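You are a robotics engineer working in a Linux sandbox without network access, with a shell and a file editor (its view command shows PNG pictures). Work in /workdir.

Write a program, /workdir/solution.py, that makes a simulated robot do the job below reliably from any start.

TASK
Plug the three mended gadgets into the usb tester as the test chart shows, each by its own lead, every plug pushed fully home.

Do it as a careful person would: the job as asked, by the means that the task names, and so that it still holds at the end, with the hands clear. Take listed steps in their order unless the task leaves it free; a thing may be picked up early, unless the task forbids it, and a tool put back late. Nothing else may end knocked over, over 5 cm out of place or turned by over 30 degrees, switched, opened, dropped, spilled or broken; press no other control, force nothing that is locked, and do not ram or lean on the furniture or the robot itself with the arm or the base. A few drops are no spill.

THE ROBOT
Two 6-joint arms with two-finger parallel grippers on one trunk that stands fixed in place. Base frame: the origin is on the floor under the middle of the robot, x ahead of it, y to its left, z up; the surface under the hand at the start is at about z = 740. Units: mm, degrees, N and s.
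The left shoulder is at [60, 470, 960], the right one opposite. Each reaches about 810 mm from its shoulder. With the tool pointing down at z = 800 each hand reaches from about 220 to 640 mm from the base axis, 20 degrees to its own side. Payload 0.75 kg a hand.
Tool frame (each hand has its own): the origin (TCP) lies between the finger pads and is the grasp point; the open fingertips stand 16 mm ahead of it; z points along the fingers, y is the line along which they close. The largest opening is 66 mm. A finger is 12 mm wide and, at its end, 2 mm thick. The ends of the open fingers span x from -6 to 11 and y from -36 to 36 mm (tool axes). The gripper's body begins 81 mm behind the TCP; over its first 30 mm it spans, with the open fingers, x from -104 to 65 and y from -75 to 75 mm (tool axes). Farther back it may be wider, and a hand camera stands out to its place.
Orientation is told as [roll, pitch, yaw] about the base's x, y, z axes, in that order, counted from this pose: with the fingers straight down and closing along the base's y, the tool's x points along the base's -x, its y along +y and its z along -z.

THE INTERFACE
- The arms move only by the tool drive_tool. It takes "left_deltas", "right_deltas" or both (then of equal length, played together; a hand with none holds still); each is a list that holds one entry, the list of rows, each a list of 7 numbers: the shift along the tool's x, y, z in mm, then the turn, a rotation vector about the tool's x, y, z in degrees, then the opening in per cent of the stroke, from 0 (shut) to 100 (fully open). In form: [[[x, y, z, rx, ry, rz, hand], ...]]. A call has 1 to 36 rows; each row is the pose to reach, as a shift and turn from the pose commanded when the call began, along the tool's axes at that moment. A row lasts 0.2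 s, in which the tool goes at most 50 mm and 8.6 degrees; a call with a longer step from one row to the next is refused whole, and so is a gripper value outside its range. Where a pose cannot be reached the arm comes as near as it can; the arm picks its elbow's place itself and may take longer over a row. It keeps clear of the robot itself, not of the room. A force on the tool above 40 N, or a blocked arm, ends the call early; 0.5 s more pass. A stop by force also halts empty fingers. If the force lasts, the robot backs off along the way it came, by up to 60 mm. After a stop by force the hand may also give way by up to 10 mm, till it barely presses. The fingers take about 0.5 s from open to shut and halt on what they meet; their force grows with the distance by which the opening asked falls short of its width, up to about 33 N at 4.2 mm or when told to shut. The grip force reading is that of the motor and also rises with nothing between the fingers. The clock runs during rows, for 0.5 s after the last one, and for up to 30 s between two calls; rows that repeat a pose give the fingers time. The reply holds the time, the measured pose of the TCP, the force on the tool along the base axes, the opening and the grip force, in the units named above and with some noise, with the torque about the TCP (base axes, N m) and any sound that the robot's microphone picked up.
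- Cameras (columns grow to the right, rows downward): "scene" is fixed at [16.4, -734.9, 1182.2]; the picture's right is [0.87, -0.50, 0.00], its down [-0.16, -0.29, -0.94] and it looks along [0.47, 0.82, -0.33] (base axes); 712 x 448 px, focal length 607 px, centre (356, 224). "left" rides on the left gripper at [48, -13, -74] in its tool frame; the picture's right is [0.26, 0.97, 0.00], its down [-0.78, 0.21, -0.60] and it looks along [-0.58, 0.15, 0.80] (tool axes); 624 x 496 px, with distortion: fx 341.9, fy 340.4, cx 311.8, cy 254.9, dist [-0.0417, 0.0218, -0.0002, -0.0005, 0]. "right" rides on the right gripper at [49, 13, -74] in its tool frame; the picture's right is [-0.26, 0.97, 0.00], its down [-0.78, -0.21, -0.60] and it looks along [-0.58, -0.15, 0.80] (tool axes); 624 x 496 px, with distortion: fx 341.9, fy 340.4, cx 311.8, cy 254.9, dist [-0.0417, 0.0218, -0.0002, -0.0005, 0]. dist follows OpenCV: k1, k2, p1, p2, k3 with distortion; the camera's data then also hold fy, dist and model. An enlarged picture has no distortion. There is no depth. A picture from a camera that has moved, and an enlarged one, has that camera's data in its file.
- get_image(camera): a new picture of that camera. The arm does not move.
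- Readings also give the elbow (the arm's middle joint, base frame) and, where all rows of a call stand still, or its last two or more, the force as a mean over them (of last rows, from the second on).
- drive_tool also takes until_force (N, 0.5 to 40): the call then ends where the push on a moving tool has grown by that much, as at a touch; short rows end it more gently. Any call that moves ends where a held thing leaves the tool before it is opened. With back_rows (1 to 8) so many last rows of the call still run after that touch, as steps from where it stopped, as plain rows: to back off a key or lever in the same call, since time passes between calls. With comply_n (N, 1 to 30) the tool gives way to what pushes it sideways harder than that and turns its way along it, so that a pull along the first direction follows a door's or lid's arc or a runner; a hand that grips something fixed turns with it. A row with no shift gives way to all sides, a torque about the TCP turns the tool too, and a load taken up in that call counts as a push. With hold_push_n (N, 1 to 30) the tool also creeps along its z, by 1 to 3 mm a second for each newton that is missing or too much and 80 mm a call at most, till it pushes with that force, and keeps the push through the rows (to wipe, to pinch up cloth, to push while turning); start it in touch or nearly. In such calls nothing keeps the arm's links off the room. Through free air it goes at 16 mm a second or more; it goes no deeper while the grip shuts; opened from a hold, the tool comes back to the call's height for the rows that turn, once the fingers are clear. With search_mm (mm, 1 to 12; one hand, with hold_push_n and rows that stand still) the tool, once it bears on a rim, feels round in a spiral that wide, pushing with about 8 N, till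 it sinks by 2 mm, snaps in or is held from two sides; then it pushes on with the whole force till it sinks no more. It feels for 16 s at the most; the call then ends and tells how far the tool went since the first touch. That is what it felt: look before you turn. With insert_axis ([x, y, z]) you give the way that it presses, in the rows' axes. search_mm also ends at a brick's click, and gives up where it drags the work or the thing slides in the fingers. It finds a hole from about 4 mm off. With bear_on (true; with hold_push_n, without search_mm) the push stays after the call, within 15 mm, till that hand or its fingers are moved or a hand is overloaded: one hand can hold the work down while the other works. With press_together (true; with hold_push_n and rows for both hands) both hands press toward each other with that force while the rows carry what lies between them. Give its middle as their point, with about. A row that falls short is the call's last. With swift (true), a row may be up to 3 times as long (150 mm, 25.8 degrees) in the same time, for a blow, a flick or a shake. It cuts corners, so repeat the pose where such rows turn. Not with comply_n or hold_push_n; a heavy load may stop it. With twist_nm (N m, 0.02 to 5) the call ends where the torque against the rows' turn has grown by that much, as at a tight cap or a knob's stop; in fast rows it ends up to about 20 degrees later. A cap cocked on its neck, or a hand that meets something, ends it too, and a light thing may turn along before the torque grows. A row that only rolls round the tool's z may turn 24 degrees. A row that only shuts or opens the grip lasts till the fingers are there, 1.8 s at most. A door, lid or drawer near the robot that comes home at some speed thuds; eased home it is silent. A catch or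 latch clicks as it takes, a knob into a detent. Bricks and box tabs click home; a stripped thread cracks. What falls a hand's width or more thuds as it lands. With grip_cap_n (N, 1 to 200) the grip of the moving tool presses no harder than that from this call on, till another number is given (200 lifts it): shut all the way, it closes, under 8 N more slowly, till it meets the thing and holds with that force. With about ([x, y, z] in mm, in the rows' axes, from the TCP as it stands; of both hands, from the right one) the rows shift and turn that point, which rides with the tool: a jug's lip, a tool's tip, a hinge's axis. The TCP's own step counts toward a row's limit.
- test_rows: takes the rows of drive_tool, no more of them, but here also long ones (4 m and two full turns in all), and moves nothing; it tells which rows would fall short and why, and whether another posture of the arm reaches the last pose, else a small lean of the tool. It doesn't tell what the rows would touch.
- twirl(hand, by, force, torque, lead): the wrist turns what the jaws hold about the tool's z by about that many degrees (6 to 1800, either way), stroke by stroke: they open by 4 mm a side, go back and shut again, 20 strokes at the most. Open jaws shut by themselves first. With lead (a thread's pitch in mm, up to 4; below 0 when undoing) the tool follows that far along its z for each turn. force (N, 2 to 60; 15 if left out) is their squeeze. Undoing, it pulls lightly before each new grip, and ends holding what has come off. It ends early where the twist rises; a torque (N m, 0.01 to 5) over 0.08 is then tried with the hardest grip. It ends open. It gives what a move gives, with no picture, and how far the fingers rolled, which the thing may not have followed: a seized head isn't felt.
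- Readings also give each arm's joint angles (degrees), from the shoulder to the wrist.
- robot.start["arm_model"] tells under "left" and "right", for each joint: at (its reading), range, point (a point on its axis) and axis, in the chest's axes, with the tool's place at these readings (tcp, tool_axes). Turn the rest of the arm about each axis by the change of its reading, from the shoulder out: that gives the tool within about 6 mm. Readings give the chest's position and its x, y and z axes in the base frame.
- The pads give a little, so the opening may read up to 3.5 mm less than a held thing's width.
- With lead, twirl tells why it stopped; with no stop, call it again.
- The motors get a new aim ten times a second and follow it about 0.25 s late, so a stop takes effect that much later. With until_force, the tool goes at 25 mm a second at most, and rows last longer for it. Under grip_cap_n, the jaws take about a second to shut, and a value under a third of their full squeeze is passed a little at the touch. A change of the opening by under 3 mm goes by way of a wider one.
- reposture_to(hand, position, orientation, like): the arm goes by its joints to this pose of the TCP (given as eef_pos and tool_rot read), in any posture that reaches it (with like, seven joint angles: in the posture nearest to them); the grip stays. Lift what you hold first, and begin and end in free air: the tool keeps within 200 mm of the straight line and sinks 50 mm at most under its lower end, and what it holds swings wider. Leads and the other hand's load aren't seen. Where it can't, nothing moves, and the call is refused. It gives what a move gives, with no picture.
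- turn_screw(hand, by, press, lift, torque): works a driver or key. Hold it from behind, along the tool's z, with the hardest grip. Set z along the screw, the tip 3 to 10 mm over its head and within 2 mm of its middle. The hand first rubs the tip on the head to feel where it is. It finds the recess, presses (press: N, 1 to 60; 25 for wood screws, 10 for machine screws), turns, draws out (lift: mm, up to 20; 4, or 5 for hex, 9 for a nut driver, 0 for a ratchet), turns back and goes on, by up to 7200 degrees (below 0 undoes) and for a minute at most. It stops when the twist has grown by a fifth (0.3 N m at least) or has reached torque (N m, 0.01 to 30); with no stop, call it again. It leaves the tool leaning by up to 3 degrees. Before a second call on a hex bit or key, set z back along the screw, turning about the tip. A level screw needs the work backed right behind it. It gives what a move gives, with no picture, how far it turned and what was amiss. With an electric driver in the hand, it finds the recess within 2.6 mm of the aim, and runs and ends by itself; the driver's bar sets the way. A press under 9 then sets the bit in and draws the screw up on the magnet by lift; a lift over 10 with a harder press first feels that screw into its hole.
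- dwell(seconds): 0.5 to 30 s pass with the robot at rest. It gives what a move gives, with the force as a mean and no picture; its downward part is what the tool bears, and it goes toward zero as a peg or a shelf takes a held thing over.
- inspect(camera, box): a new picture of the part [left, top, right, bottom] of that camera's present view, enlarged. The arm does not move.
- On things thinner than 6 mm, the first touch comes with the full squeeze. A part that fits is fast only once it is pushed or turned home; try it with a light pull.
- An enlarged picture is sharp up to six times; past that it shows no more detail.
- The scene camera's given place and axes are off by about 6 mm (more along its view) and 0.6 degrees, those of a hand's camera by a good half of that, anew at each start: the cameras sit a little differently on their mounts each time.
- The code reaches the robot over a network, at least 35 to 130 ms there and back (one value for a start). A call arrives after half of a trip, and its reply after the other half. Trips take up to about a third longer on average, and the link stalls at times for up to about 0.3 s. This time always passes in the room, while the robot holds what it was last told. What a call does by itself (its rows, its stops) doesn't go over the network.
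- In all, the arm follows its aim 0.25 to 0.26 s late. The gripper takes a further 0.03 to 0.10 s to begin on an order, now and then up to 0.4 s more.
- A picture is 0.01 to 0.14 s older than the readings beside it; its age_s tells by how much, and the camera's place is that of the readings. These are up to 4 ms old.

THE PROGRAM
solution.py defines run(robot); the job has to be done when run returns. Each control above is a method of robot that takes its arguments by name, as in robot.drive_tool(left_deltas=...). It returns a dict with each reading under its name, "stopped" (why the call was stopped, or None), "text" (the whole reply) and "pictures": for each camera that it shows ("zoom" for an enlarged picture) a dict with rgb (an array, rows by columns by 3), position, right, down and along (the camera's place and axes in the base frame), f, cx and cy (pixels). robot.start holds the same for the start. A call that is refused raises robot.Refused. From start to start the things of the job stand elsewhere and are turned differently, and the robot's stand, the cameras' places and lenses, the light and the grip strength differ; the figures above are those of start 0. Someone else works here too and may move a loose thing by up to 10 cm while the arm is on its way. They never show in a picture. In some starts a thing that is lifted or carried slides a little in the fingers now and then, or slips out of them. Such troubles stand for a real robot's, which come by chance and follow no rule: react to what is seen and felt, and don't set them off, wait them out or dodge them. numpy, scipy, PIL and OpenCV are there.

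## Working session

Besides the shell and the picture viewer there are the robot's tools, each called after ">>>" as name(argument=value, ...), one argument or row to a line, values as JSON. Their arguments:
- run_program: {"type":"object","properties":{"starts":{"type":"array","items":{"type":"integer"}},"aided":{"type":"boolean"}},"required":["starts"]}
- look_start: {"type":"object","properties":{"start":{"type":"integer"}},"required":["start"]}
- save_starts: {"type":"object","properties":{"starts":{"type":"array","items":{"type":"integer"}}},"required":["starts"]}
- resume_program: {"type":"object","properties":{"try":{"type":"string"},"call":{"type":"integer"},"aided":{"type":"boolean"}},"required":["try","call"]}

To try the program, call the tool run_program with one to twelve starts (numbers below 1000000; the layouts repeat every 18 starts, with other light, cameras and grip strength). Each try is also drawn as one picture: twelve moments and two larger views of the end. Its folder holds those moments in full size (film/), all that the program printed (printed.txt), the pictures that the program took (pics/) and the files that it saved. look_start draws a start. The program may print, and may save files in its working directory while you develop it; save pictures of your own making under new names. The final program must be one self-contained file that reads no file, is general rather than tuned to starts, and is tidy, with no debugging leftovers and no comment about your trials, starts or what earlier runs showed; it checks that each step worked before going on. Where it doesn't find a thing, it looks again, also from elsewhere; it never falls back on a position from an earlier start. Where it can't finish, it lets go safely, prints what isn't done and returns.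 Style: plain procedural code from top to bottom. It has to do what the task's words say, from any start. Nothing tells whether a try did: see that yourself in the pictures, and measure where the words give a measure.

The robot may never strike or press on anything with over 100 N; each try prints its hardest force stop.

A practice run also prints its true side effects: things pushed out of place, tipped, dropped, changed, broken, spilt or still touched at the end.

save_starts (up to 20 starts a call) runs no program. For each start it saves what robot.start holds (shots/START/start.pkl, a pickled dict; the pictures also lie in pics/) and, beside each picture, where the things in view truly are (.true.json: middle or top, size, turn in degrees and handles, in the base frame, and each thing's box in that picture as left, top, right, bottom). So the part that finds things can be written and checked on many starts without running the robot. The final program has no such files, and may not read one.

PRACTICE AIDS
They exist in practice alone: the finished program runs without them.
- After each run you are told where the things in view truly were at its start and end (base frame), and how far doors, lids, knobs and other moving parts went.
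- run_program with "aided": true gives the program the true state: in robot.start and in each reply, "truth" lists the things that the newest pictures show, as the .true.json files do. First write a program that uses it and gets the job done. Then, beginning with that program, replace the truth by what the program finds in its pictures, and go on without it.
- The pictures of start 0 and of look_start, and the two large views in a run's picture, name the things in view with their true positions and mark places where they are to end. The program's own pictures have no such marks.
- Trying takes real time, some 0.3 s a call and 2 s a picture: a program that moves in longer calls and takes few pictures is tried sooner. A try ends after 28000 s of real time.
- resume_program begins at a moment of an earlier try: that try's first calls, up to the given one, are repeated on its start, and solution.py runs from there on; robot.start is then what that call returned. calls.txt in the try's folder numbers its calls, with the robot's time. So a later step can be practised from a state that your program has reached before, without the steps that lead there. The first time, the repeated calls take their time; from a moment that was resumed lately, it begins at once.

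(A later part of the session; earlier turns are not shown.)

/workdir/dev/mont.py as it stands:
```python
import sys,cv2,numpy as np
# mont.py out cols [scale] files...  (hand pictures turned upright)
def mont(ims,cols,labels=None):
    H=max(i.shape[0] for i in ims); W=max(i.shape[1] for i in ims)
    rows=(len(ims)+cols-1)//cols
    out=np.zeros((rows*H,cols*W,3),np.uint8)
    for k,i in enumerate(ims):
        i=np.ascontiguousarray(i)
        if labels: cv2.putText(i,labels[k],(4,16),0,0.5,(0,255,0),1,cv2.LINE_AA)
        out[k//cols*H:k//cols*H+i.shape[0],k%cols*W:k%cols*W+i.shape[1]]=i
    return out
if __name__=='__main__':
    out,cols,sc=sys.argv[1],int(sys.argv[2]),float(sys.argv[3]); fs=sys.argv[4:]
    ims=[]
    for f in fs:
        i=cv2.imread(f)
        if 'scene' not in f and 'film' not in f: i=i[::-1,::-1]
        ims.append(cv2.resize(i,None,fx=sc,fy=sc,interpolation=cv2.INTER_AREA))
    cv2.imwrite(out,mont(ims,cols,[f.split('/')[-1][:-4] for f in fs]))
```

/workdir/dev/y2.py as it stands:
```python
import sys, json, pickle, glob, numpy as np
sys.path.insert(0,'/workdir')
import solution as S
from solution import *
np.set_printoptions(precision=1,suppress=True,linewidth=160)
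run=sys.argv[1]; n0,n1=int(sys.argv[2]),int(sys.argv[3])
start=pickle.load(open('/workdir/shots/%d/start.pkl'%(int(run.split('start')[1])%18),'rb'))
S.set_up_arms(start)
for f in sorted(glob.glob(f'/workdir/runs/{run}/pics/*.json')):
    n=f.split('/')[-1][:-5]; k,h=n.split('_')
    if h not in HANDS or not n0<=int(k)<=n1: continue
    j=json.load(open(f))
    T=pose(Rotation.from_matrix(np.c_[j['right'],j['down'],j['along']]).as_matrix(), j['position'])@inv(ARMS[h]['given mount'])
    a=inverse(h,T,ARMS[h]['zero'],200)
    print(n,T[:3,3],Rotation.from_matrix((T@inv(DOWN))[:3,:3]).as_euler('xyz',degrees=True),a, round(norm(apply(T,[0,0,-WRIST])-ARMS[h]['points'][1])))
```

>>> run_program(
  starts=[112,113,114,115,116,117,118,119,120,121,122,123],
)

```text
start 112: the program ran to its end; ended at 427 s after 217 calls; force stops 0; side effects: none; picture: runs/018_start112/film.png
truly, at the start (base frame, mm): white lead middle [289.0, -133.0, 754.0]; white small plug middle [293.0, 63.0, 757.0], turned -1.0 degrees; white usb plug middle [285.0, -329.0, 757.0], turned 179.0 degrees; orange lead middle [338.0, -164.0, 754.0]; orange usb plug middle [343.0, 48.0, 757.0], turned -1.0 degrees; orange small plug middle [335.0, -374.0, 757.0], turned 179.0 degrees; black lead middle [388.0, -144.0, 754.0]; black usb plug middle [393.0, 52.0, 757.0], turned -1.0 degrees; black round plug middle [385.0, -341.0, 758.0], turned 179.0 degrees; wooden night light middle [518.0, 71.0, 806.0], turned -91.0 degrees; usb tester middle [520.0, -95.0, 787.0], turned -91.0 degrees; blue battery pack middle [514.0, -383.0, 778.0], turned -91.0 degrees; brown work board middle [424.0, -155.0, 752.0], turned -91.0 degrees; pocket bug zapper middle [517.0, -262.0, 804.0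], turned -91.0 degrees; folded blue shirt middle [391.0, -575.0, 771.0], turned -89.0 degrees; folded blue shirt middle [390.0, -583.0, 750.0], turned -91.0 degrees
truly, at the end (base frame, mm): white lead middle [368.0, 23.0, 769.0]; white small plug middle [470.0, 72.0, 786.0], turned -91.0 degrees; white usb plug middle [469.0, -40.0, 786.0], turned -91.0 degrees; orange lead middle [369.0, -259.0, 767.0]; orange usb plug middle [466.0, -144.0, 786.0], turned -91.0 degrees; orange small plug middle [461.0, -381.0, 786.0], turned -91.0 degrees; black lead middle [372.0, -171.0, 768.0]; black usb plug middle [468.0, -93.0, 786.0], turned -91.0 degrees; black round plug middle [465.0, -261.0, 786.0], turned -91.0 degrees; blue battery pack middle [517.0, -383.0, 778.0], turned -91.0 degrees; folded blue shirt middle [391.0, -575.0, 771.0], turned -89.0 degrees; pocket bug zapper middle [519.0, -262.0, 804.0], turned -91.0 degrees; green football shirt middle [502.0, 267.0, 776.0]; white wash tub middle [500.0, 265.0, 775.0], turned -90.0 degrees; folded blue shirt middle [390.0, -583.0, 750.0], turned -91.0 degrees; brown work board middle [425.0, -155.0, 752.0], turned -91.0 degrees
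All six plugs are home.

start 113: the program ran to its end; ended at 545 s after 258 calls; force stops 0; side effects: none; picture: runs/018_start113/film.png
truly, at the start (base frame, mm): white lead middle [347.0, -77.0, 754.0]; white small plug middle [355.0, 118.0, 757.0], turned -2.0 degrees; white usb plug middle [340.0, -273.0, 757.0], turned 178.0 degrees; orange lead middle [396.0, -109.0, 754.0]; orange usb plug middle [404.0, 102.0, 757.0], turned -2.0 degrees; orange small plug middle [388.0, -319.0, 757.0], turned 178.0 degrees; black lead middle [446.0, -91.0, 754.0]; black usb plug middle [454.0, 105.0, 757.0], turned -2.0 degrees; black round plug middle [440.0, -287.0, 758.0], turned 178.0 degrees; wooden night light middle [580.0, 122.0, 806.0], turned -92.0 degrees; brown work board middle [482.0, -102.0, 752.0], turned -92.0 degrees; usb tester middle [579.0, -44.0, 787.0], turned -92.0 degrees; pocket bug zapper middle [573.0, -211.0, 804.0], turned -92.0 degrees; blue battery pack middle [568.0, -332.0, 778.0], turned -92.0 degrees; green football shirt middle [552.0, 317.0, 776.0]; white wash tub middle [550.0, 315.0, 775.0], turned -90.0 degrees
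truly, at the end (base frame, mm): white lead middle [429.0, 77.0, 769.0]; white small plug middle [532.0, 123.0, 786.0], turned -92.0 degrees; white usb plug middle [529.0, 10.0, 786.0], turned -92.0 degrees; orange lead middle [425.0, -204.0, 767.0]; orange usb plug middle [525.0, -93.0, 786.0], turned -92.0 degrees; orange small plug middle [515.0, -329.0, 786.0], turned -92.0 degrees; black lead middle [431.0, -117.0, 766.0]; black usb plug middle [527.0, -41.0, 786.0], turned -92.0 degrees; black round plug middle [521.0, -208.0, 786.0], turned -92.0 degrees; folded blue shirt middle [441.0, -525.0, 771.0], turned -89.0 degrees; folded blue shirt middle [440.0, -533.0, 750.0], turned -91.0 degrees; green football shirt middle [552.0, 317.0, 776.0]; white wash tub middle [550.0, 315.0, 775.0], turned -90.0 degrees; blue battery pack middle [570.0, -331.0, 778.0], turned -92.0 degrees; pocket bug zapper middle [575.0, -210.0, 804.0], turned -92.0 degrees; wooden night light middle [583.0, 122.0, 806.0], turned -92.0 degrees
All six plugs are home.

start 114: the program ran to its end; ended at 468 s after 238 calls; force stops 0; side effects: none; picture: runs/018_start114/film.png
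truly, at the start (base frame, mm): white lead middle [293.0, -37.0, 754.0]; white small plug middle [289.0, 158.0, 757.0], turned 1.0 degrees; white usb plug middle [298.0, -234.0, 757.0], turned -179.0 degrees; orange lead middle [343.0, -66.0, 754.0]; orange usb plug middle [339.0, 145.0, 757.0], turned 1.0 degrees; orange small plug middle [349.0, -276.0, 757.0], turned -179.0 degrees; black lead middle [393.0, -45.0, 754.0]; black usb plug middle [389.0, 151.0, 757.0], turned 1.0 degrees; black round plug middle [398.0, -242.0, 758.0], turned -179.0 degrees; wooden night light middle [513.0, 176.0, 806.0], turned -89.0 degrees; usb tester middle [522.0, 10.0, 787.0], turned -89.0 degrees; brown work board middle [429.0, -54.0, 752.0], turned -89.0 degrees; blue battery pack middle [529.0, -278.0, 778.0], turned -89.0 degrees; pocket bug zapper middle [526.0, -157.0, 804.0], turned -89.0 degrees; folded blue shirt middle [391.0, -475.0, 771.0], turned -89.0 degrees; folded blue shirt middle [390.0, -483.0, 750.0], turned -91.0 degrees
truly, at the end (base frame, mm): white lead middle [365.0, 120.0, 768.0]; white small plug middle [465.0, 174.0, 785.0], turned -89.0 degrees; white usb plug middle [468.0, 59.0, 785.0], turned -88.0 degrees; orange lead middle [378.0, -161.0, 767.0]; orange usb plug middle [471.0, -44.0, 786.0], turned -88.0 degrees; orange small plug middle [475.0, -279.0, 786.0], turned -89.0 degrees; black lead middle [377.0, -73.0, 768.0]; black usb plug middle [470.0, 8.0, 786.0], turned -89.0 degrees; black round plug middle [474.0, -158.0, 786.0], turned -89.0 degrees; folded blue shirt middle [391.0, -475.0, 771.0], turned -89.0 degrees; folded blue shirt middle [390.0, -483.0, 750.0], turned -91.0 degrees; green football shirt middle [502.0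, 367.0, 776.0]; white wash tub middle [500.0, 365.0, 775.0], turned -90.0 degrees; blue battery pack middle [531.0, -278.0, 778.0], turned -89.0 degrees; wooden night light middle [516.0, 175.0, 806.0], turned -88.0 degrees; pocket bug zapper middle [528.0, -157.0, 804.0], turned -89.0 degrees
All six plugs are home.

start 115: the program ran to its end; ended at 449 s after 208 calls; force stops 0; side effects: none; picture: runs/018_start115/film.png
truly, at the start (base frame, mm): white lead middle [317.0, -24.0, 754.0]; white small plug middle [321.0, 171.0, 757.0], turned -1.0 degrees; white usb plug middle [313.0, -220.0, 757.0], turned 179.0 degrees; orange lead middle [366.0, -55.0, 754.0]; orange usb plug middle [371.0, 156.0, 757.0], turned -1.0 degrees; orange small plug middle [362.0, -265.0, 757.0], turned 179.0 degrees; black lead middle [416.0, -36.0, 754.0]; black usb plug middle [421.0, 160.0, 757.0], turned -1.0 degrees; black round plug middle [413.0, -233.0, 758.0], turned 179.0 degrees; pocket bug zapper middle [545.0, -154.0, 804.0], turned -91.0 degrees; blue battery pack middle [542.0, -275.0, 778.0], turned -91.0 degrees; brown work board middle [452.0, -47.0, 752.0], turned -91.0 degrees; folded blue shirt middle [391.0, -475.0, 771.0], turned -89.0 degrees; wooden night light middle [546.0, 179.0, 806.0], turned -91.0 degrees; usb tester middle [548.0, 13.0, 787.0], turned -91.0 degrees; folded blue shirt middle [390.0, -483.0, 750.0], turned -91.0 degrees
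truly, at the end (base frame, mm): white lead middle [396.0, 130.0, 769.0]; white small plug middle [498.0, 179.0, 786.0], turned -91.0 degrees; white usb plug middle [496.0, 65.0, 786.0], turned -91.0 degrees; orange lead middle [397.0, -151.0, 767.0]; orange usb plug middle [495.0, -38.0, 786.0], turned -91.0 degrees; orange small plug middle [488.0, -273.0, 786.0], turned -91.0 degrees; black lead middle [400.0, -63.0, 768.0]; black usb plug middle [496.0, 13.0, 786.0], turned -91.0 degrees; black round plug middle [492.0, -152.0, 786.0], turned -91.0 degrees; folded blue shirt middle [391.0, -475.0, 771.0], turned -89.0 degrees; folded blue shirt middle [390.0, -483.0, 750.0], turned -91.0 degrees; green football shirt middle [502.0, 367.0, 776.0]; white wash tub middle [500.0, 365.0, 775.0], turned -90.0 degrees; blue battery pack middle [544.0, -275.0, 778.0], turned -91.0 degrees; wooden night light middle [549.0, 179.0, 806.0], turned -91.0 degrees; pocket bug zapper middle [547.0, -153.0, 804.0], turned -91.0 degrees
All six plugs are home.

start 116: the program ran to its end; ended at 498 s after 226 calls; force stops 0; side effects: none; picture: runs/018_start116/film.png
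truly, at the start (base frame, mm): white lead middle [305.0, -29.0, 754.0]; white small plug middle [312.0, 166.0, 757.0], turned -2.0 degrees; white usb plug middle [299.0, -225.0, 757.0], turned 178.0 degrees; orange lead middle [354.0, -61.0, 754.0]; orange usb plug middle [362.0, 151.0, 757.0], turned -2.0 degrees; orange small plug middle [347.0, -271.0, 757.0], turned 178.0 degrees; black lead middle [404.0, -42.0, 754.0]; black usb plug middle [412.0, 154.0, 757.0], turned -2.0 degrees; black round plug middle [398.0, -239.0, 758.0], turned 178.0 degrees; wooden night light middle [538.0, 171.0, 806.0], turned -92.0 degrees; usb tester middle [537.0, 5.0, 787.0], turned -92.0 degrees; brown work board middle [440.0, -53.0, 752.0], turned -92.0 degrees; pocket bug zapper middle [531.0, -162.0, 804.0], turned -92.0 degrees; blue battery pack middle [527.0, -283.0, 778.0], turned -92.0 degrees; green football shirt middle [502.0, 367.0, 776.0]; white wash tub middle [500.0, 365.0, 775.0], turned -90.0 degrees
truly, at the end (base frame, mm): white lead middle [386.0, 125.0, 769.0]; white small plug middle [489.0, 172.0, 786.0], turned -92.0 degrees; white usb plug middle [486.0, 58.0, 786.0], turned -92.0 degrees; orange lead middle [383.0, -157.0, 767.0]; orange usb plug middle [483.0, -45.0, 786.0], turned -92.0 degrees; orange small plug middle [473.0, -280.0, 786.0], turned -92.0 degrees; black lead middle [389.0, -64.0, 768.0]; black usb plug middle [485.0, 6.0, 786.0], turned -92.0 degrees; black round plug middle [479.0, -159.0, 786.0], turned -92.0 degrees; folded blue shirt middle [391.0, -475.0, 771.0], turned -89.0 degrees; folded blue shirt middle [390.0, -483.0, 750.0], turned -91.0 degrees; green football shirt middle [502.0, 367.0, 776.0]; white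 wash tub middle [500.0, 365.0, 775.0], turned -90.0 degrees; blue battery pack middle [529.0, -283.0, 778.0], turned -92.0 degrees; pocket bug zapper middle [533.0, -161.0, 804.0], turned -92.0 degrees; wooden night light middle [540.0, 171.0, 806.0], turned -92.0 degrees
All six plugs are home.

start 117: the program ran to its end; ended at 476 s after 220 calls; force stops 0; side effects: none; picture: runs/018_start117/film.png
truly, at the start (base frame, mm): white lead middle [265.0, -133.0, 754.0]; white small plug middle [270.0, 62.0, 757.0], turned -1.0 degrees; white usb plug middle [261.0, -329.0, 757.0], turned 179.0 degrees; orange lead middle [314.0, -164.0, 754.0]; orange usb plug middle [319.0, 47.0, 757.0], turned -1.0 degrees; orange small plug middle [310.0, -374.0, 757.0], turned 179.0 degrees; black lead middle [364.0, -145.0, 754.0]; black usb plug middle [369.0, 51.0, 757.0], turned -1.0 degrees; black round plug middle [361.0, -342.0, 758.0], turned 179.0 degrees; brown work board middle [400.0, -156.0, 752.0], turned -91.0 degrees; usb tester middle [496.0, -96.0, 787.0], turned -91.0 degrees; wooden night light middle [495.0, 70.0, 806.0], turned -91.0 degrees; blue battery pack middle [490.0, -384.0, 778.0], turned -91.0 degrees; pocket bug zapper middle [492.0, -263.0, 804.0], turned -91.0 degrees; folded blue shirt middle [341.0, -575.0, 771.0], turned -89.0 degrees; folded blue shirt middle [340.0, -583.0, 750.0], turned -91.0 degrees
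truly, at the end (base frame, mm): white lead middle [345.0, 23.0, 769.0]; white small plug middle [447.0, 71.0, 786.0], turned -91.0 degrees; white usb plug middle [446.0, -41.0, 786.0], turned -92.0 degrees; orange lead middle [345.0, -259.0, 767.0]; orange usb plug middle [443.0, -145.0, 786.0], turned -92.0 degrees; orange small plug middle [436.0, -382.0, 786.0], turned -91.0 degrees; black lead middle [349.0, -167.0, 768.0]; black usb plug middle [444.0, -93.0, 786.0], turned -92.0 degrees; black round plug middle [441.0, -261.0, 786.0], turned -91.0 degrees; green football shirt middle [452.0, 267.0, 776.0]; blue battery pack middle [492.0, -384.0, 778.0], turned -91.0 degrees; folded blue shirt middle [341.0, -575.0, 771.0], turned -89.0 degrees; white wash tub middle [450.0, 265.0, 775.0], turned -90.0 degrees; pocket bug zapper middle [495.0, -262.0, 804.0], turned -91.0 degrees; folded blue shirt middle [340.0, -583.0, 750.0], turned -91.0 degrees; brown work board middle [402.0, -156.0, 752.0], turned -91.0 degrees
All six plugs are home.

start 118: the program ran to its end; ended at 482 s after 227 calls; force stops 0; side effects: none; picture: runs/018_start118/film.png
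truly, at the start (base frame, mm): white lead middle [342.0, -31.0, 754.0]; white small plug middle [343.0, 165.0, 757.0], turned 0.0 degrees; white usb plug middle [341.0, -227.0, 757.0], turned 180.0 degrees; orange lead middle [391.0, -61.0, 754.0]; orange usb plug middle [393.0, 151.0, 757.0], turned 0.0 degrees; orange small plug middle [391.0, -271.0, 757.0], turned 180.0 degrees; black lead middle [441.0, -41.0, 754.0]; black usb plug middle [443.0, 155.0, 757.0], turned 0.0 degrees; black round plug middle [441.0, -238.0, 758.0], turned 180.0 degrees; brown work board middle [477.0, -51.0, 752.0], turned -90.0 degrees; usb tester middle [572.0, 10.0, 787.0], turned -90.0 degrees; wooden night light middle [568.0, 176.0, 806.0], turned -90.0 degrees; pocket bug zapper middle [571.0, -157.0, 804.0], turned -90.0 degrees; blue battery pack middle [571.0, -278.0, 778.0], turned -90.0 degrees; folded blue shirt middle [441.0, -475.0, 771.0], turned -89.0 degrees; folded blue shirt middle [440.0, -483.0, 750.0], turned -91.0 degrees
truly, at the end (base frame, mm): white lead middle [418.0, 126.0, 769.0]; white small plug middle [519.0, 176.0, 786.0], turned -90.0 degrees; white usb plug middle [520.0, 63.0, 786.0], turned -91.0 degrees; orange lead middle [424.0, -153.0, 768.0]; orange usb plug middle [519.0, -40.0, 786.0], turned -90.0 degrees; orange small plug middle [517.0, -277.0, 786.0], turned -90.0 degrees; black lead middle [424.0, -71.0, 767.0]; black usb plug middle [519.0, 12.0, 786.0], turned -91.0 degrees; folded blue shirt middle [441.0, -475.0, 771.0], turned -89.0 degrees; folded blue shirt middle [440.0, -483.0, 750.0], turned -91.0 degrees; green football shirt middle [552.0, 367.0, 776.0]; white wash tub middle [550.0, 365.0, 775.0], turned -90.0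 degrees; blue battery pack middle [573.0, -277.0, 778.0], turned -90.0 degrees; pocket bug zapper middle [573.0, -156.0, 804.0], turned -90.0 degrees; wooden night light middle [570.0, 176.0, 806.0], turned -90.0 degrees; brown work board middle [478.0, -51.0, 752.0], turned -90.0 degrees
All six plugs are home.

start 119: the program ran to its end; ended at 535 s after 231 calls; force stops 0; side effects: none; picture: runs/018_start119/film.png
truly, at the start (base frame, mm): white lead middle [312.0, -32.0, 754.0]; white small plug middle [304.0, 163.0, 757.0], turned 2.0 degrees; white usb plug middle [319.0, -228.0, 757.0], turned -178.0 degrees; orange lead middle [362.0, -60.0, 754.0]; orange usb plug middle [354.0, 151.0, 757.0], turned 2.0 degrees; orange small plug middle [371.0, -270.0, 757.0], turned -178.0 degrees; black lead middle [411.0, -38.0, 754.0]; black usb plug middle [404.0, 158.0, 757.0], turned 2.0 degrees; black round plug middle [420.0, -235.0, 758.0], turned -178.0 degrees; wooden night light middle [528.0, 185.0, 806.0], turned -88.0 degrees; usb tester middle [540.0, 19.0, 787.0], turned -88.0 degrees; brown work board middle [447.0, -47.0, 752.0], turned -88.0 degrees; green football shirt middle [502.0, 367.0, 776.0]; pocket bug zapper middle [546.0, -148.0, 804.0], turned -88.0 degrees; white wash tub middle [500.0, 365.0, 775.0], turned -90.0 degrees; blue battery pack middle [551.0, -269.0, 778.0], turned -88.0 degrees
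truly, at the end (base frame, mm): white lead middle [381.0, 127.0, 768.0]; white small plug middle [480.0, 182.0, 786.0], turned -88.0 degrees; white usb plug middle [486.0, 68.0, 785.0], turned -88.0 degrees; orange lead middle [399.0, -154.0, 767.0]; orange usb plug middle [490.0, -36.0, 786.0], turned -87.0 degrees; orange small plug middle [498.0, -271.0, 786.0], turned -88.0 degrees; black lead middle [397.0, -63.0, 768.0]; black usb plug middle [488.0, 16.0, 786.0], turned -88.0 degrees; black round plug middle [495.0, -150.0, 786.0], turned -88.0 degrees; folded blue shirt middle [391.0, -475.0, 771.0], turned -89.0 degrees; folded blue shirt middle [390.0, -483.0, 750.0], turned -91.0 degrees; green football shirt middle [502.0, 367.0, 776.0]; white wash tub middle [500.0, 365.0, 775.0], turned -90.0 degrees; blue battery pack middle [553.0, -269.0, 778.0], turned -88.0 degrees; wooden night light middle [531.0, 184.0, 806.0], turned -88.0 degrees; pocket bug zapper middle [549.0, -147.0, 804.0], turned -88.0 degrees
All six plugs are home.

start 120: the program ran to its end; ended at 466 s after 220 calls; force stops 0; side effects: none; picture: runs/018_start120/film.png
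truly, at the start (base frame, mm): white lead middle [344.0, -26.0, 754.0]; white small plug middle [345.0, 169.0, 757.0], turned 0.0 degrees; white usb plug middle [343.0, -223.0, 757.0], turned 180.0 degrees; orange lead middle [393.0, -57.0, 754.0]; orange usb plug middle [395.0, 155.0, 757.0], turned 0.0 degrees; orange small plug middle [393.0, -267.0, 757.0], turned 180.0 degrees; black lead middle [443.0, -36.0, 754.0]; black usb plug middle [445.0, 160.0, 757.0], turned 0.0 degrees; black round plug middle [443.0, -233.0, 758.0], turned 180.0 degrees; brown work board middle [479.0, -47.0, 752.0], turned -90.0 degrees; pocket bug zapper middle [574.0, -152.0, 804.0], turned -90.0 degrees; blue battery pack middle [573.0, -273.0, 778.0], turned -90.0 degrees; usb tester middle [574.0, 15.0, 787.0], turned -90.0 degrees; wooden night light middle [570.0, 181.0, 806.0], turned -90.0 degrees; folded blue shirt middle [441.0, -475.0, 771.0], turned -89.0 degrees; folded blue shirt middle [440.0, -483.0, 750.0], turned -91.0 degrees
truly, at the end (base frame, mm): white lead middle [420.0, 129.0, 769.0]; white small plug middle [522.0, 180.0, 786.0], turned -90.0 degrees; white usb plug middle [522.0, 66.0, 786.0], turned -90.0 degrees; orange lead middle [426.0, -151.0, 767.0]; orange usb plug middle [522.0, -38.0, 786.0], turned -89.0 degrees; orange small plug middle [519.0, -273.0, 786.0], turned -90.0 degrees; black lead middle [429.0, -59.0, 768.0]; black usb plug middle [522.0, 14.0, 786.0], turned -91.0 degrees; black round plug middle [521.0, -151.0, 786.0], turned -90.0 degrees; folded blue shirt middle [441.0, -475.0, 771.0], turned -89.0 degrees; folded blue shirt middle [440.0, -483.0, 750.0], turned -91.0 degrees; green football shirt middle [552.0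, 367.0, 776.0]; white wash tub middle [550.0, 365.0, 775.0], turned -90.0 degrees; blue battery pack middle [575.0, -273.0, 778.0], turned -90.0 degrees; wooden night light middle [572.0, 180.0, 806.0], turned -90.0 degrees; pocket bug zapper middle [576.0, -152.0, 804.0], turned -91.0 degrees
All six plugs are home.

start 121: the program ran to its end; ended at 454 s after 226 calls; force stops 0; side effects: none; picture: runs/018_start121/film.png
truly, at the start (base frame, mm): white lead middle [296.0, -26.0, 754.0]; white small plug middle [295.0, 169.0, 757.0], turned 0.0 degrees; white usb plug middle [297.0, -222.0, 757.0], turned -180.0 degrees; orange lead middle [346.0, -56.0, 754.0]; orange usb plug middle [345.0, 156.0, 757.0], turned 0.0 degrees; orange small plug middle [348.0, -266.0, 757.0], turned -180.0 degrees; black lead middle [396.0, -35.0, 754.0]; black usb plug middle [395.0, 161.0, 757.0], turned 0.0 degrees; black round plug middle [397.0, -232.0, 758.0], turned -180.0 degrees; wooden night light middle [520.0, 183.0, 806.0], turned -90.0 degrees; pocket bug zapper middle [527.0, -150.0, 804.0], turned -90.0 degrees; usb tester middle [526.0, 17.0, 787.0], turned -90.0 degrees; blue battery pack middle [528.0, -271.0, 778.0], turned -90.0 degrees; brown work board middle [431.0, -45.0, 752.0], turned -90.0 degrees; green football shirt middle [502.0, 367.0, 776.0]; white wash tub middle [500.0, 365.0, 775.0], turned -90.0 degrees
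truly, at the end (base frame, mm): white lead middle [371.0, 131.0, 768.0]; white small plug middle [472.0, 182.0, 785.0], turned -91.0 degrees; white usb plug middle [474.0, 68.0, 786.0], turned -90.0 degrees; orange lead middle [379.0, -151.0, 767.0]; orange usb plug middle [474.0, -36.0, 786.0], turned -89.0 degrees; orange small plug middle [474.0, -271.0, 786.0], turned -90.0 degrees; black lead middle [380.0, -64.0, 768.0]; black usb plug middle [474.0, 16.0, 786.0], turned -90.0 degrees; black round plug middle [475.0, -150.0, 786.0], turned -90.0 degrees; folded blue shirt middle [391.0, -475.0, 771.0], turned -89.0 degrees; folded blue shirt middle [390.0, -483.0, 750.0], turned -91.0 degrees; green football shirt middle [502.0, 367.0, 776.0]; white wash tub middle [500.0, 365.0, 775.0], turned -90.0 degrees; blue battery pack middle [530.0, -271.0, 778.0], turned -90.0 degrees; wooden night light middle [523.0, 183.0, 806.0], turned -90.0 degrees; pocket bug zapper middle [529.0, -149.0, 804.0], turned -90.0 degrees
All six plugs are home.

start 122: the program ran to its end; ended at 485 s after 221 calls; force stops 0; side effects: none; picture: runs/018_start122/film.png
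truly, at the start (base frame, mm): white lead middle [369.0, 62.0, 754.0]; white small plug middle [366.0, 257.0, 757.0], turned 1.0 degrees; white usb plug middle [371.0, -135.0, 757.0], turned -179.0 degrees; orange lead middle [419.0, 32.0, 754.0]; orange usb plug middle [416.0, 244.0, 757.0], turned 1.0 degrees; orange small plug middle [422.0, -178.0, 757.0], turned -179.0 degrees; black lead middle [468.0, 53.0, 754.0]; black usb plug middle [466.0, 249.0, 757.0], turned 1.0 degrees; black round plug middle [472.0, -144.0, 758.0], turned -179.0 degrees; pocket bug zapper middle [601.0, -60.0, 804.0], turned -89.0 degrees; brown work board middle [504.0, 43.0, 752.0], turned -89.0 degrees; folded blue shirt middle [441.0, -375.0, 771.0], turned -89.0 degrees; blue battery pack middle [602.0, -181.0, 778.0], turned -89.0 degrees; folded blue shirt middle [440.0, -383.0, 750.0], turned -91.0 degrees; usb tester middle [598.0, 107.0, 787.0], turned -89.0 degrees; wooden night light middle [591.0, 273.0, 806.0], turned -89.0 degrees
truly, at the end (base frame, mm): white lead middle [442.0, 218.0, 769.0]; white small plug middle [543.0, 272.0, 786.0], turned -89.0 degrees; white usb plug middle [545.0, 157.0, 786.0], turned -89.0 degrees; orange lead middle [452.0, -62.0, 768.0]; orange usb plug middle [547.0, 53.0, 786.0], turned -89.0 degrees; orange small plug middle [549.0, -182.0, 786.0], turned -89.0 degrees; black lead middle [450.0, 20.0, 768.0]; black usb plug middle [546.0, 105.0, 786.0], turned -89.0 degrees; black round plug middle [548.0, -61.0, 786.0], turned -90.0 degrees; folded blue shirt middle [441.0, -375.0, 771.0], turned -89.0 degrees; folded blue shirt middle [440.0, -383.0, 750.0], turned -91.0 degrees; green football shirt middle [552.0, 467.0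, 776.0]; white wash tub middle [550.0, 465.0, 775.0], turned -90.0 degrees; wooden night light middle [594.0, 272.0, 806.0], turned -89.0 degrees; blue battery pack middle [604.0, -181.0, 778.0], turned -89.0 degrees
All six plugs are home.

start 123: the program ran to its end; ended at 470 s after 228 calls; force stops 0; side effects: none; picture: runs/018_start123/film.png
truly, at the start (base frame, mm): white lead middle [309.0, -25.0, 754.0]; white small plug middle [315.0, 170.0, 757.0], turned -2.0 degrees; white usb plug middle [303.0, -221.0, 757.0], turned 178.0 degrees; orange lead middle [357.0, -57.0, 754.0]; orange usb plug middle [364.0, 155.0, 757.0], turned -2.0 degrees; orange small plug middle [351.0, -267.0, 757.0], turned 178.0 degrees; black lead middle [407.0, -38.0, 754.0]; black usb plug middle [414.0, 158.0, 757.0], turned -2.0 degrees; black round plug middle [402.0, -235.0, 758.0], turned 178.0 degrees; pocket bug zapper middle [535.0, -157.0, 804.0], turned -92.0 degrees; blue battery pack middle [531.0, -278.0, 778.0], turned -92.0 degrees; folded blue shirt middle [391.0, -475.0, 771.0], turned -89.0 degrees; brown work board middle [443.0, -49.0, 752.0], turned -92.0 degrees; folded blue shirt middle [390.0, -483.0, 750.0], turned -91.0 degrees; usb tester middle [540.0, 10.0, 787.0], turned -92.0 degrees; wooden night light middle [540.0, 176.0, 806.0], turned -92.0 degrees
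truly, at the end (base frame, mm): white lead middle [389.0, 128.0, 769.0]; white small plug middle [492.0, 177.0, 786.0], turned -92.0 degrees; white usb plug middle [489.0, 62.0, 786.0], turned -91.0 degrees; orange lead middle [387.0, -153.0, 767.0]; orange usb plug middle [486.0, -41.0, 786.0], turned -91.0 degrees; orange small plug middle [478.0, -276.0, 786.0], turned -92.0 degrees; black lead middle [392.0, -62.0, 768.0]; black usb plug middle [488.0, 11.0, 786.0], turned -92.0 degrees; black round plug middle [483.0, -155.0, 786.0], turned -92.0 degrees; folded blue shirt middle [391.0, -475.0, 771.0], turned -89.0 degrees; folded blue shirt middle [390.0, -483.0, 750.0], turned -91.0 degrees; green football shirt middle [502.0, 367.0, 776.0]; white wash tub middle [500.0, 365.0, 775.0], turned -90.0 degrees; blue battery pack middle [533.0, -278.0, 778.0], turned -92.0 degrees; wooden night light middle [542.0, 175.0, 806.0], turned -92.0 degrees; pocket bug zapper middle [537.0, -157.0, 804.0], turned -92.0 degrees
All six plugs are home.
```

```bash
cd /workdir; python3 dev/mont.py v/m118.png 3 0.8 $(ls runs/018_start118/pics/*.png | tail -6)
```

```text
(no output)
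```

View /workdir/v/m118.png

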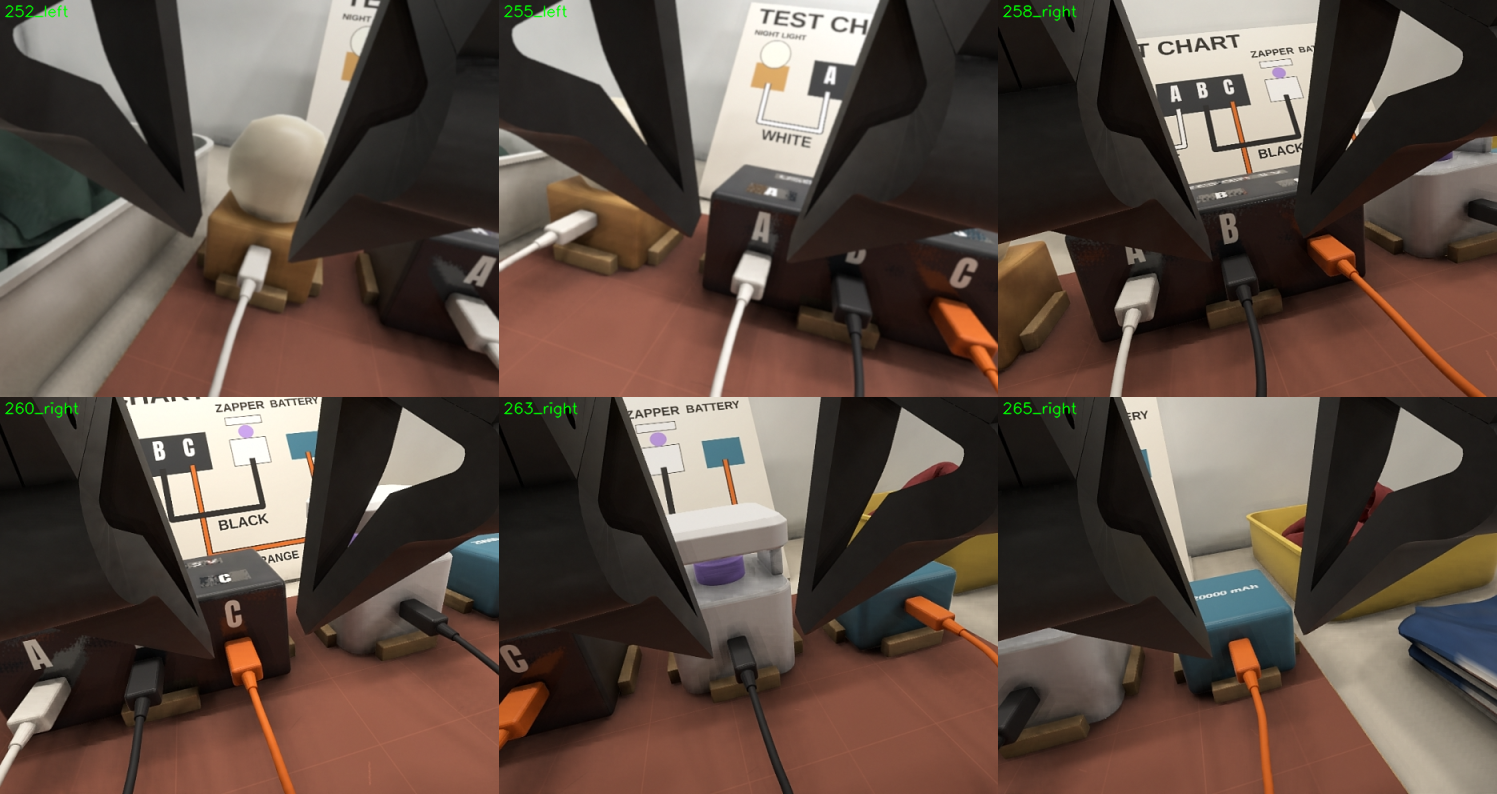

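>>> run_program(
  starts=[124,125,126,127,128,129],
)

```text
start 124: the program ran to its end; ended at 481 s after 230 calls; force stops 0; side effects: none; picture: runs/019_start124/film.png
truly, at the start (base frame, mm): white lead middle [288.0, -133.0, 754.0]; white small plug middle [289.0, 62.0, 757.0], turned 0.0 degrees; white usb plug middle [288.0, -329.0, 757.0], turned 180.0 degrees; orange lead middle [338.0, -163.0, 754.0]; orange usb plug middle [339.0, 48.0, 757.0], turned 0.0 degrees; orange small plug middle [338.0, -373.0, 757.0], turned 180.0 degrees; black lead middle [387.0, -143.0, 754.0]; black usb plug middle [389.0, 53.0, 757.0], turned 0.0 degrees; black round plug middle [388.0, -340.0, 758.0], turned 180.0 degrees; brown work board middle [423.0, -153.0, 752.0], turned -90.0 degrees; blue battery pack middle [518.0, -380.0, 778.0], turned -90.0 degrees; usb tester middle [519.0, -92.0, 787.0], turned -90.0 degrees; wooden night light middle [514.0, 74.0, 806.0], turned -90.0 degrees; folded blue shirt middle [391.0, -575.0, 771.0], turned -89.0 degrees; pocket bug zapper middle [518.0, -259.0, 804.0], turned -90.0 degrees; folded blue shirt middle [390.0, -583.0, 750.0], turned -91.0 degrees
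truly, at the end (base frame, mm): white lead middle [365.0, 25.0, 768.0]; white small plug middle [466.0, 74.0, 785.0], turned -92.0 degrees; white usb plug middle [467.0, -38.0, 786.0], turned -90.0 degrees; orange lead middle [370.0, -257.0, 767.0]; orange usb plug middle [466.0, -142.0, 786.0], turned -91.0 degrees; orange small plug middle [464.0, -379.0, 785.0], turned -91.0 degrees; black lead middle [373.0, -170.0, 768.0]; black usb plug middle [466.0, -90.0, 786.0], turned -91.0 degrees; black round plug middle [466.0, -258.0, 786.0], turned -90.0 degrees; folded blue shirt middle [391.0, -575.0, 771.0], turned -89.0 degrees; blue battery pack middle [520.0, -379.0, 778.0], turned -90.0 degrees; green football shirt middle [502.0, 267.0, 776.0]; folded blue shirt middle [390.0, -583.0, 750.0], turned -91.0 degrees; pocket bug zapper middle [520.0, -258.0, 804.0], turned -90.0 degrees; white wash tub middle [500.0, 265.0, 775.0], turned -90.0 degrees; brown work board middle [425.0, -153.0, 752.0], turned -90.0 degrees
All six plugs are home.

start 125: the program ran to its end; ended at 469 s after 229 calls; force stops 0; side effects: none; picture: runs/019_start125/film.png
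truly, at the start (base frame, mm): white lead middle [307.0, -26.0, 754.0]; white small plug middle [304.0, 169.0, 757.0], turned 1.0 degrees; white usb plug middle [310.0, -223.0, 757.0], turned -179.0 degrees; orange lead middle [357.0, -56.0, 754.0]; orange usb plug middle [355.0, 156.0, 757.0], turned 1.0 degrees; orange small plug middle [360.0, -266.0, 757.0], turned -179.0 degrees; black lead middle [406.0, -35.0, 754.0]; black usb plug middle [405.0, 162.0, 757.0], turned 1.0 degrees; black round plug middle [410.0, -232.0, 758.0], turned -179.0 degrees; blue battery pack middle [540.0, -269.0, 778.0], turned -89.0 degrees; pocket bug zapper middle [539.0, -148.0, 804.0], turned -89.0 degrees; usb tester middle [536.0, 19.0, 787.0], turned -89.0 degrees; wooden night light middle [529.0, 185.0, 806.0], turned -89.0 degrees; brown work board middle [442.0, -44.0, 752.0], turned -89.0 degrees; folded blue shirt middle [391.0, -475.0, 771.0], turned -89.0 degrees; folded blue shirt middle [390.0, -483.0, 750.0], turned -91.0 degrees
truly, at the end (base frame, mm): white lead middle [381.0, 130.0, 768.0]; white small plug middle [481.0, 183.0, 786.0], turned -89.0 degrees; white usb plug middle [484.0, 69.0, 785.0], turned -89.0 degrees; orange lead middle [391.0, -151.0, 767.0]; orange usb plug middle [485.0, -35.0, 786.0], turned -89.0 degrees; orange small plug middle [487.0, -270.0, 786.0], turned -89.0 degrees; black lead middle [392.0, -59.0, 768.0]; black usb plug middle [484.0, 17.0, 786.0], turned -91.0 degrees; black round plug middle [487.0, -149.0, 786.0], turned -89.0 degrees; folded blue shirt middle [391.0, -475.0, 771.0], turned -89.0 degrees; folded blue shirt middle [390.0, -483.0, 750.0], turned -91.0 degrees; green football shirt middle [502.0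, 367.0, 776.0]; white wash tub middle [500.0, 365.0, 775.0], turned -90.0 degrees; blue battery pack middle [543.0, -269.0, 778.0], turned -89.0 degrees; wooden night light middle [532.0, 184.0, 806.0], turned -89.0 degrees; pocket bug zapper middle [541.0, -148.0, 804.0], turned -90.0 degrees
All six plugs are home.

start 126: the program ran to its end; ended at 532 s after 237 calls; force stops 0; side effects: none; picture: runs/019_start126/film.png
truly, at the start (base frame, mm): white lead middle [356.0, -33.0, 754.0]; white small plug middle [353.0, 162.0, 757.0], turned 1.0 degrees; white usb plug middle [358.0, -230.0, 757.0], turned -179.0 degrees; orange lead middle [405.0, -63.0, 754.0]; orange usb plug middle [403.0, 149.0, 757.0], turned 1.0 degrees; orange small plug middle [409.0, -273.0, 757.0], turned -179.0 degrees; black lead middle [455.0, -41.0, 754.0]; black usb plug middle [453.0, 155.0, 757.0], turned 1.0 degrees; black round plug middle [459.0, -238.0, 758.0], turned -179.0 degrees; brown work board middle [491.0, -51.0, 752.0], turned -89.0 degrees; usb tester middle [585.0, 12.0, 787.0], turned -89.0 degrees; wooden night light middle [578.0, 178.0, 806.0], turned -89.0 degrees; pocket bug zapper middle [587.0, -155.0, 804.0], turned -89.0 degrees; green football shirt middle [552.0, 367.0, 776.0]; blue battery pack middle [589.0, -276.0, 778.0], turned -89.0 degrees; white wash tub middle [550.0, 365.0, 775.0], turned -90.0 degrees
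truly, at the end (base frame, mm): white lead middle [429.0, 124.0, 769.0]; white small plug middle [530.0, 176.0, 786.0], turned -89.0 degrees; white usb plug middle [532.0, 62.0, 786.0], turned -89.0 degrees; orange lead middle [440.0, -156.0, 768.0]; orange usb plug middle [534.0, -41.0, 786.0], turned -89.0 degrees; orange small plug middle [536.0, -276.0, 786.0], turned -89.0 degrees; black lead middle [437.0, -74.0, 767.0]; black usb plug middle [533.0, 10.0, 786.0], turned -89.0 degrees; black round plug middle [535.0, -155.0, 786.0], turned -89.0 degrees; folded blue shirt middle [441.0, -475.0, 771.0], turned -89.0 degrees; folded blue shirt middle [440.0, -483.0, 750.0], turned -91.0 degrees; green football shirt middle [552.0, 367.0, 776.0]; white wash tub middle [550.0, 365.0, 775.0], turned -90.0 degrees; blue battery pack middle [591.0, -276.0, 778.0], turned -89.0 degrees; wooden night light middle [580.0, 177.0, 806.0], turned -89.0 degrees; pocket bug zapper middle [590.0, -154.0, 804.0], turned -89.0 degrees
All six plugs are home.

start 127: the program ran to its end; ended at 472 s after 224 calls; force stops 0; side effects: none; picture: runs/019_start127/film.png
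truly, at the start (base frame, mm): white lead middle [317.0, 24.0, 754.0]; white small plug middle [319.0, 219.0, 757.0], turned -1.0 degrees; white usb plug middle [315.0, -173.0, 757.0], turned 179.0 degrees; orange lead middle [366.0, -7.0, 754.0]; orange usb plug middle [369.0, 205.0, 757.0], turned -1.0 degrees; orange small plug middle [364.0, -217.0, 757.0], turned 179.0 degrees; black lead middle [416.0, 13.0, 754.0]; black usb plug middle [419.0, 209.0, 757.0], turned -1.0 degrees; black round plug middle [414.0, -184.0, 758.0], turned 179.0 degrees; pocket bug zapper middle [545.0, -104.0, 804.0], turned -91.0 degrees; brown work board middle [451.0, 2.0, 752.0], turned -91.0 degrees; blue battery pack middle [544.0, -225.0, 778.0], turned -91.0 degrees; usb tester middle [547.0, 63.0, 787.0], turned -91.0 degrees; wooden night light middle [544.0, 229.0, 806.0], turned -91.0 degrees; folded blue shirt middle [391.0, -425.0, 771.0], turned -89.0 degrees; folded blue shirt middle [390.0, -433.0, 750.0], turned -91.0 degrees
truly, at the end (base frame, mm): white lead middle [394.0, 179.0, 769.0]; white small plug middle [495.0, 229.0, 786.0], turned -91.0 degrees; white usb plug middle [495.0, 114.0, 786.0], turned -90.0 degrees; orange lead middle [397.0, -102.0, 768.0]; orange usb plug middle [495.0, 10.0, 786.0], turned -90.0 degrees; orange small plug middle [491.0, -224.0, 786.0], turned -91.0 degrees; black lead middle [397.0, -19.0, 768.0]; black usb plug middle [495.0, 62.0, 786.0], turned -90.0 degrees; black round plug middle [493.0, -103.0, 786.0], turned -91.0 degrees; folded blue shirt middle [391.0, -425.0, 771.0], turned -89.0 degrees; folded blue shirt middle [390.0, -433.0, 750.0], turned -91.0 degrees; green football shirt middle [502.0,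 417.0, 776.0]; white wash tub middle [500.0, 415.0, 775.0], turned -90.0 degrees; wooden night light middle [546.0, 229.0, 806.0], turned -91.0 degrees; blue battery pack middle [546.0, -225.0, 778.0], turned -91.0 degrees; pocket bug zapper middle [548.0, -104.0, 804.0], turned -91.0 degrees
All six plugs are home.

start 128: the program ran to its end; ended at 411 s after 209 calls; force stops 0; side effects: none; picture: runs/019_start128/film.png
truly, at the start (base frame, mm): white lead middle [274.0, -38.0, 754.0]; white small plug middle [273.0, 158.0, 757.0], turned 1.0 degrees; white usb plug middle [276.0, -234.0, 757.0], turned -180.0 degrees; orange lead middle [324.0, -67.0, 754.0]; orange usb plug middle [323.0, 144.0, 757.0], turned 1.0 degrees; orange small plug middle [326.0, -277.0, 757.0], turned -180.0 degrees; black lead middle [374.0, -47.0, 754.0]; black usb plug middle [373.0, 150.0, 757.0], turned 1.0 degrees; black round plug middle [376.0, -243.0, 758.0], turned -180.0 degrees; pocket bug zapper middle [505.0, -161.0, 804.0], turned -90.0 degrees; usb tester middle [504.0, 6.0, 787.0], turned -90.0 degrees; wooden night light middle [498.0, 172.0, 806.0], turned -90.0 degrees; brown work board middle [410.0, -56.0, 752.0], turned -90.0 degrees; blue battery pack middle [506.0, -282.0, 778.0], turned -90.0 degrees; folded blue shirt middle [341.0, -475.0, 771.0], turned -89.0 degrees; folded blue shirt middle [340.0, -483.0, 750.0], turned -91.0 degrees
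truly, at the end (base frame, mm): white lead middle [348.0, 119.0, 769.0]; white small plug middle [449.0, 171.0, 786.0], turned -89.0 degrees; white usb plug middle [451.0, 57.0, 786.0], turned -89.0 degrees; orange lead middle [358.0, -159.0, 767.0]; orange usb plug middle [452.0, -47.0, 786.0], turned -89.0 degrees; orange small plug middle [453.0, -282.0, 786.0], turned -90.0 degrees; black lead middle [358.0, -79.0, 767.0]; black usb plug middle [452.0, 5.0, 786.0], turned -89.0 degrees; black round plug middle [453.0, -161.0, 786.0], turned -89.0 degrees; folded blue shirt middle [341.0, -475.0, 771.0], turned -89.0 degrees; green football shirt middle [452.0, 367.0, 776.0]; folded blue shirt middle [340.0, -483.0, 750.0], turned -91.0 degrees; white wash tub middle [450.0, 365.0, 775.0], turned -90.0 degrees; blue battery pack middle [509.0, -282.0, 778.0], turned -90.0 degrees; wooden night light middle [500.0, 172.0, 806.0], turned -89.0 degrees; pocket bug zapper middle [507.0, -160.0, 804.0], turned -90.0 degrees
All six plugs are home.

start 129: the program ran to its end; ended at 537 s after 236 calls; force stops 0; side effects: none; picture: runs/019_start129/film.png
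truly, at the start (base frame, mm): white lead middle [314.0, -30.0, 754.0]; white small plug middle [317.0, 165.0, 757.0], turned -1.0 degrees; white usb plug middle [311.0, -227.0, 757.0], turned 179.0 degrees; orange lead middle [363.0, -61.0, 754.0]; orange usb plug middle [366.0, 150.0, 757.0], turned -1.0 degrees; orange small plug middle [361.0, -271.0, 757.0], turned 179.0 degrees; black lead middle [413.0, -42.0, 754.0]; black usb plug middle [416.0, 155.0, 757.0], turned -1.0 degrees; black round plug middle [411.0, -239.0, 758.0], turned 179.0 degrees; wooden night light middle [542.0, 174.0, 806.0], turned -91.0 degrees; usb tester middle [544.0, 8.0, 787.0], turned -91.0 degrees; brown work board middle [449.0, -52.0, 752.0], turned -91.0 degrees; pocket bug zapper middle [542.0, -159.0, 804.0], turned -91.0 degrees; green football shirt middle [502.0, 367.0, 776.0]; white wash tub middle [500.0, 365.0, 775.0], turned -90.0 degrees; blue battery pack middle [541.0, -280.0, 778.0], turned -91.0 degrees
truly, at the end (base frame, mm): white lead middle [392.0, 124.0, 768.0]; white small plug middle [494.0, 174.0, 786.0], turned -91.0 degrees; white usb plug middle [493.0, 60.0, 786.0], turned -91.0 degrees; orange lead middle [395.0, -157.0, 767.0]; orange usb plug middle [492.0, -44.0, 785.0], turned -90.0 degrees; orange small plug middle [487.0, -279.0, 786.0], turned -91.0 degrees; black lead middle [399.0, -62.0, 767.0]; black usb plug middle [491.0, 10.0, 785.0], turned -96.0 degrees; black round plug middle [491.0, -157.0, 786.0], turned -91.0 degrees; folded blue shirt middle [391.0, -475.0, 771.0], turned -89.0 degrees; folded blue shirt middle [390.0, -483.0, 750.0], turned -91.0 degrees; green football shirt middle [502.0, 367.0, 776.0]; white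 wash tub middle [500.0, 365.0, 775.0], turned -90.0 degrees; blue battery pack middle [543.0, -280.0, 778.0], turned -91.0 degrees; wooden night light middle [545.0, 174.0, 806.0], turned -91.0 degrees; pocket bug zapper middle [545.0, -158.0, 804.0], turned -91.0 degrees
All six plugs are home.
```

```bash
cd /workdir; ls runs/019_start129/pics/*.png | xargs -n1 basename | tr '\n' ' '; python3 dev/y2.py 019_start129 45 100; sed -n '36,90p' runs/019_start129/calls.txt | tr '\n' ';'; python3 dev/mont.py v/m129.png 2 1.2 $(ls runs/019_start129/pics/*.png | tail -5 | head -4)
```

```text
000_left.png 000_right.png 000_scene.png 001_left.png 002_right.png 006_left.png 010_right.png 013_right.png 017_right.png 021_right.png 022_zoom.png 025_right.png 027_right.png 028_zoom.png 031_right.png 034_right.png 051_left.png 055_left.png 059_left.png 060_zoom.png 063_left.png 065_left.png 066_zoom.png 069_left.png 072_left.png 079_left.png 080_zoom.png 083_left.png 086_left.png 088_left.png 107_right.png 111_right.png 116_right.png 117_zoom.png 119_right.png 122_right.png 123_zoom.png 125_right.png 128_right.png 130_right.png 144_left.png 146_left.png 151_right.png 154_right.png 155_zoom.png 157_right.png 160_right.png 161_zoom.png 163_right.png 166_right.png 168_right.png 171_right.png 173_right.png 191_left.png 194_left.png 198_left.png 199_zoom.png 201_left.png 203_left.png 204_zoom.png 206_left.png 209_left.png 221_right.png 224_right.png 228_left.png 231_left.png 232_zoom.png 235_left.png 237_left.png 238_zoom.png 240_left.png 242_left.png 245_left.png 247_left.png 249_left.png 264_left.png 266_left.png 269_left.png 272_right.png 274_right.png 276_right.png 051_left [419.2 154.  879.6] [ 2.9 -3.1 -0.4] [43.1 29.4 82.8 -4.5 67.6 44.5] 491
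055_left [421.2 145.3 796.6] [ -5.4 -32.5  91.7] [ 51.4  54.4  59.5 -23.4  89.9 146.5] 553
059_left [419.5 148.1 775.4] [ -6.  -32.1  91.6] [ 51.4  55.4  62.  -23.7  86.1 147.8] 548
063_left [443.9   3.9 807.3] [ -0.1 -32.   -1.7] [ 59.   50.3  65.1 -34.6  51.5  76.1] 540
065_left [459.9  -2.5 807.6] [ -0.1 -32.3  -2.2] [ 57.9  53.1  59.7 -33.5  52.8  73. ] 552
069_left [476.9  -3.6 807.7] [ -0.8 -32.2  -1.8] [ 56.4  55.2  55.3 -32.   53.4  70.1] 561
072_left [476.3  -3.1 807.6] [  0.  -32.3  -2.3] [ 56.5  55.3  55.1 -32.4  54.   70. ] 562
079_left [462.   -2.4 807.3] [ -0.4 -32.5  -2.4] [ 57.7  53.   59.9 -33.7  52.1  72.7] 552
083_left [477.2  -1.8 810.3] [  0.1 -29.7  -1.4] [ 55.9  56.1  52.1 -28.7  57.1  67.1] 568
086_left [477.2  -1.4 810.6] [  0.3 -29.5  -1.9] [ 55.8  56.1  52.1 -28.5  57.1  66.6] 568
088_left [477.6  -0.7 810.3] [  0.5 -29.8  -1.6] [ 55.9  56.1  52.1 -29.   57.3  67.1] 568
36 70.8 s drive_tool;37 72.6 s drive_tool;38 75.8 s drive_tool;39 78.7 s drive_tool;40 78.8 s get_image;41 83.5 s drive_tool;42 85.3 s drive_tool;43 85.4 s get_image;44 89.3 s drive_tool;45 91.0 s drive_tool;46 91.1 s get_image;47 91.6 s inspect;48 97.3 s drive_tool;49 97.5 s get_image;50 101.5 s drive_tool;51 101.6 s get_image;52 102.4 s inspect;53 107.9 s drive_tool;54 108.0 s get_image;55 113.9 s drive_tool;56 114.0 s get_image;57 115.8 s drive_tool;58 117.2 s drive_tool;59 118.7 s drive_tool;60 120.1 s drive_tool;61 125.9 s drive_tool;62 126.0 s get_image;63 126.6 s inspect;64 130.8 s drive_tool;65 130.9 s get_image;66 136.7 s drive_tool;67 136.8 s get_image;68 142.8 s drive_tool;69 142.9 s get_image;70 144.8 s drive_tool;71 146.2 s drive_tool;72 147.6 s drive_tool;73 149.0 s drive_tool;74 150.4 s drive_tool;75 151.8 s drive_tool;76 153.2 s drive_tool;77 154.4 s drive_tool;78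 155.7 s drive_tool;79 156.9 s drive_tool;80 158.5 s drive_tool;81 159.9 s drive_tool;82 161.7 s drive_tool;83 165.8 s drive_tool;84 168.0 s drive_tool;85 168.1 s get_image;86 172.8 s drive_tool;87 174.6 s drive_tool;88 174.7 s get_image;89 178.4 s drive_tool;90 182.0 s drive_tool;
```

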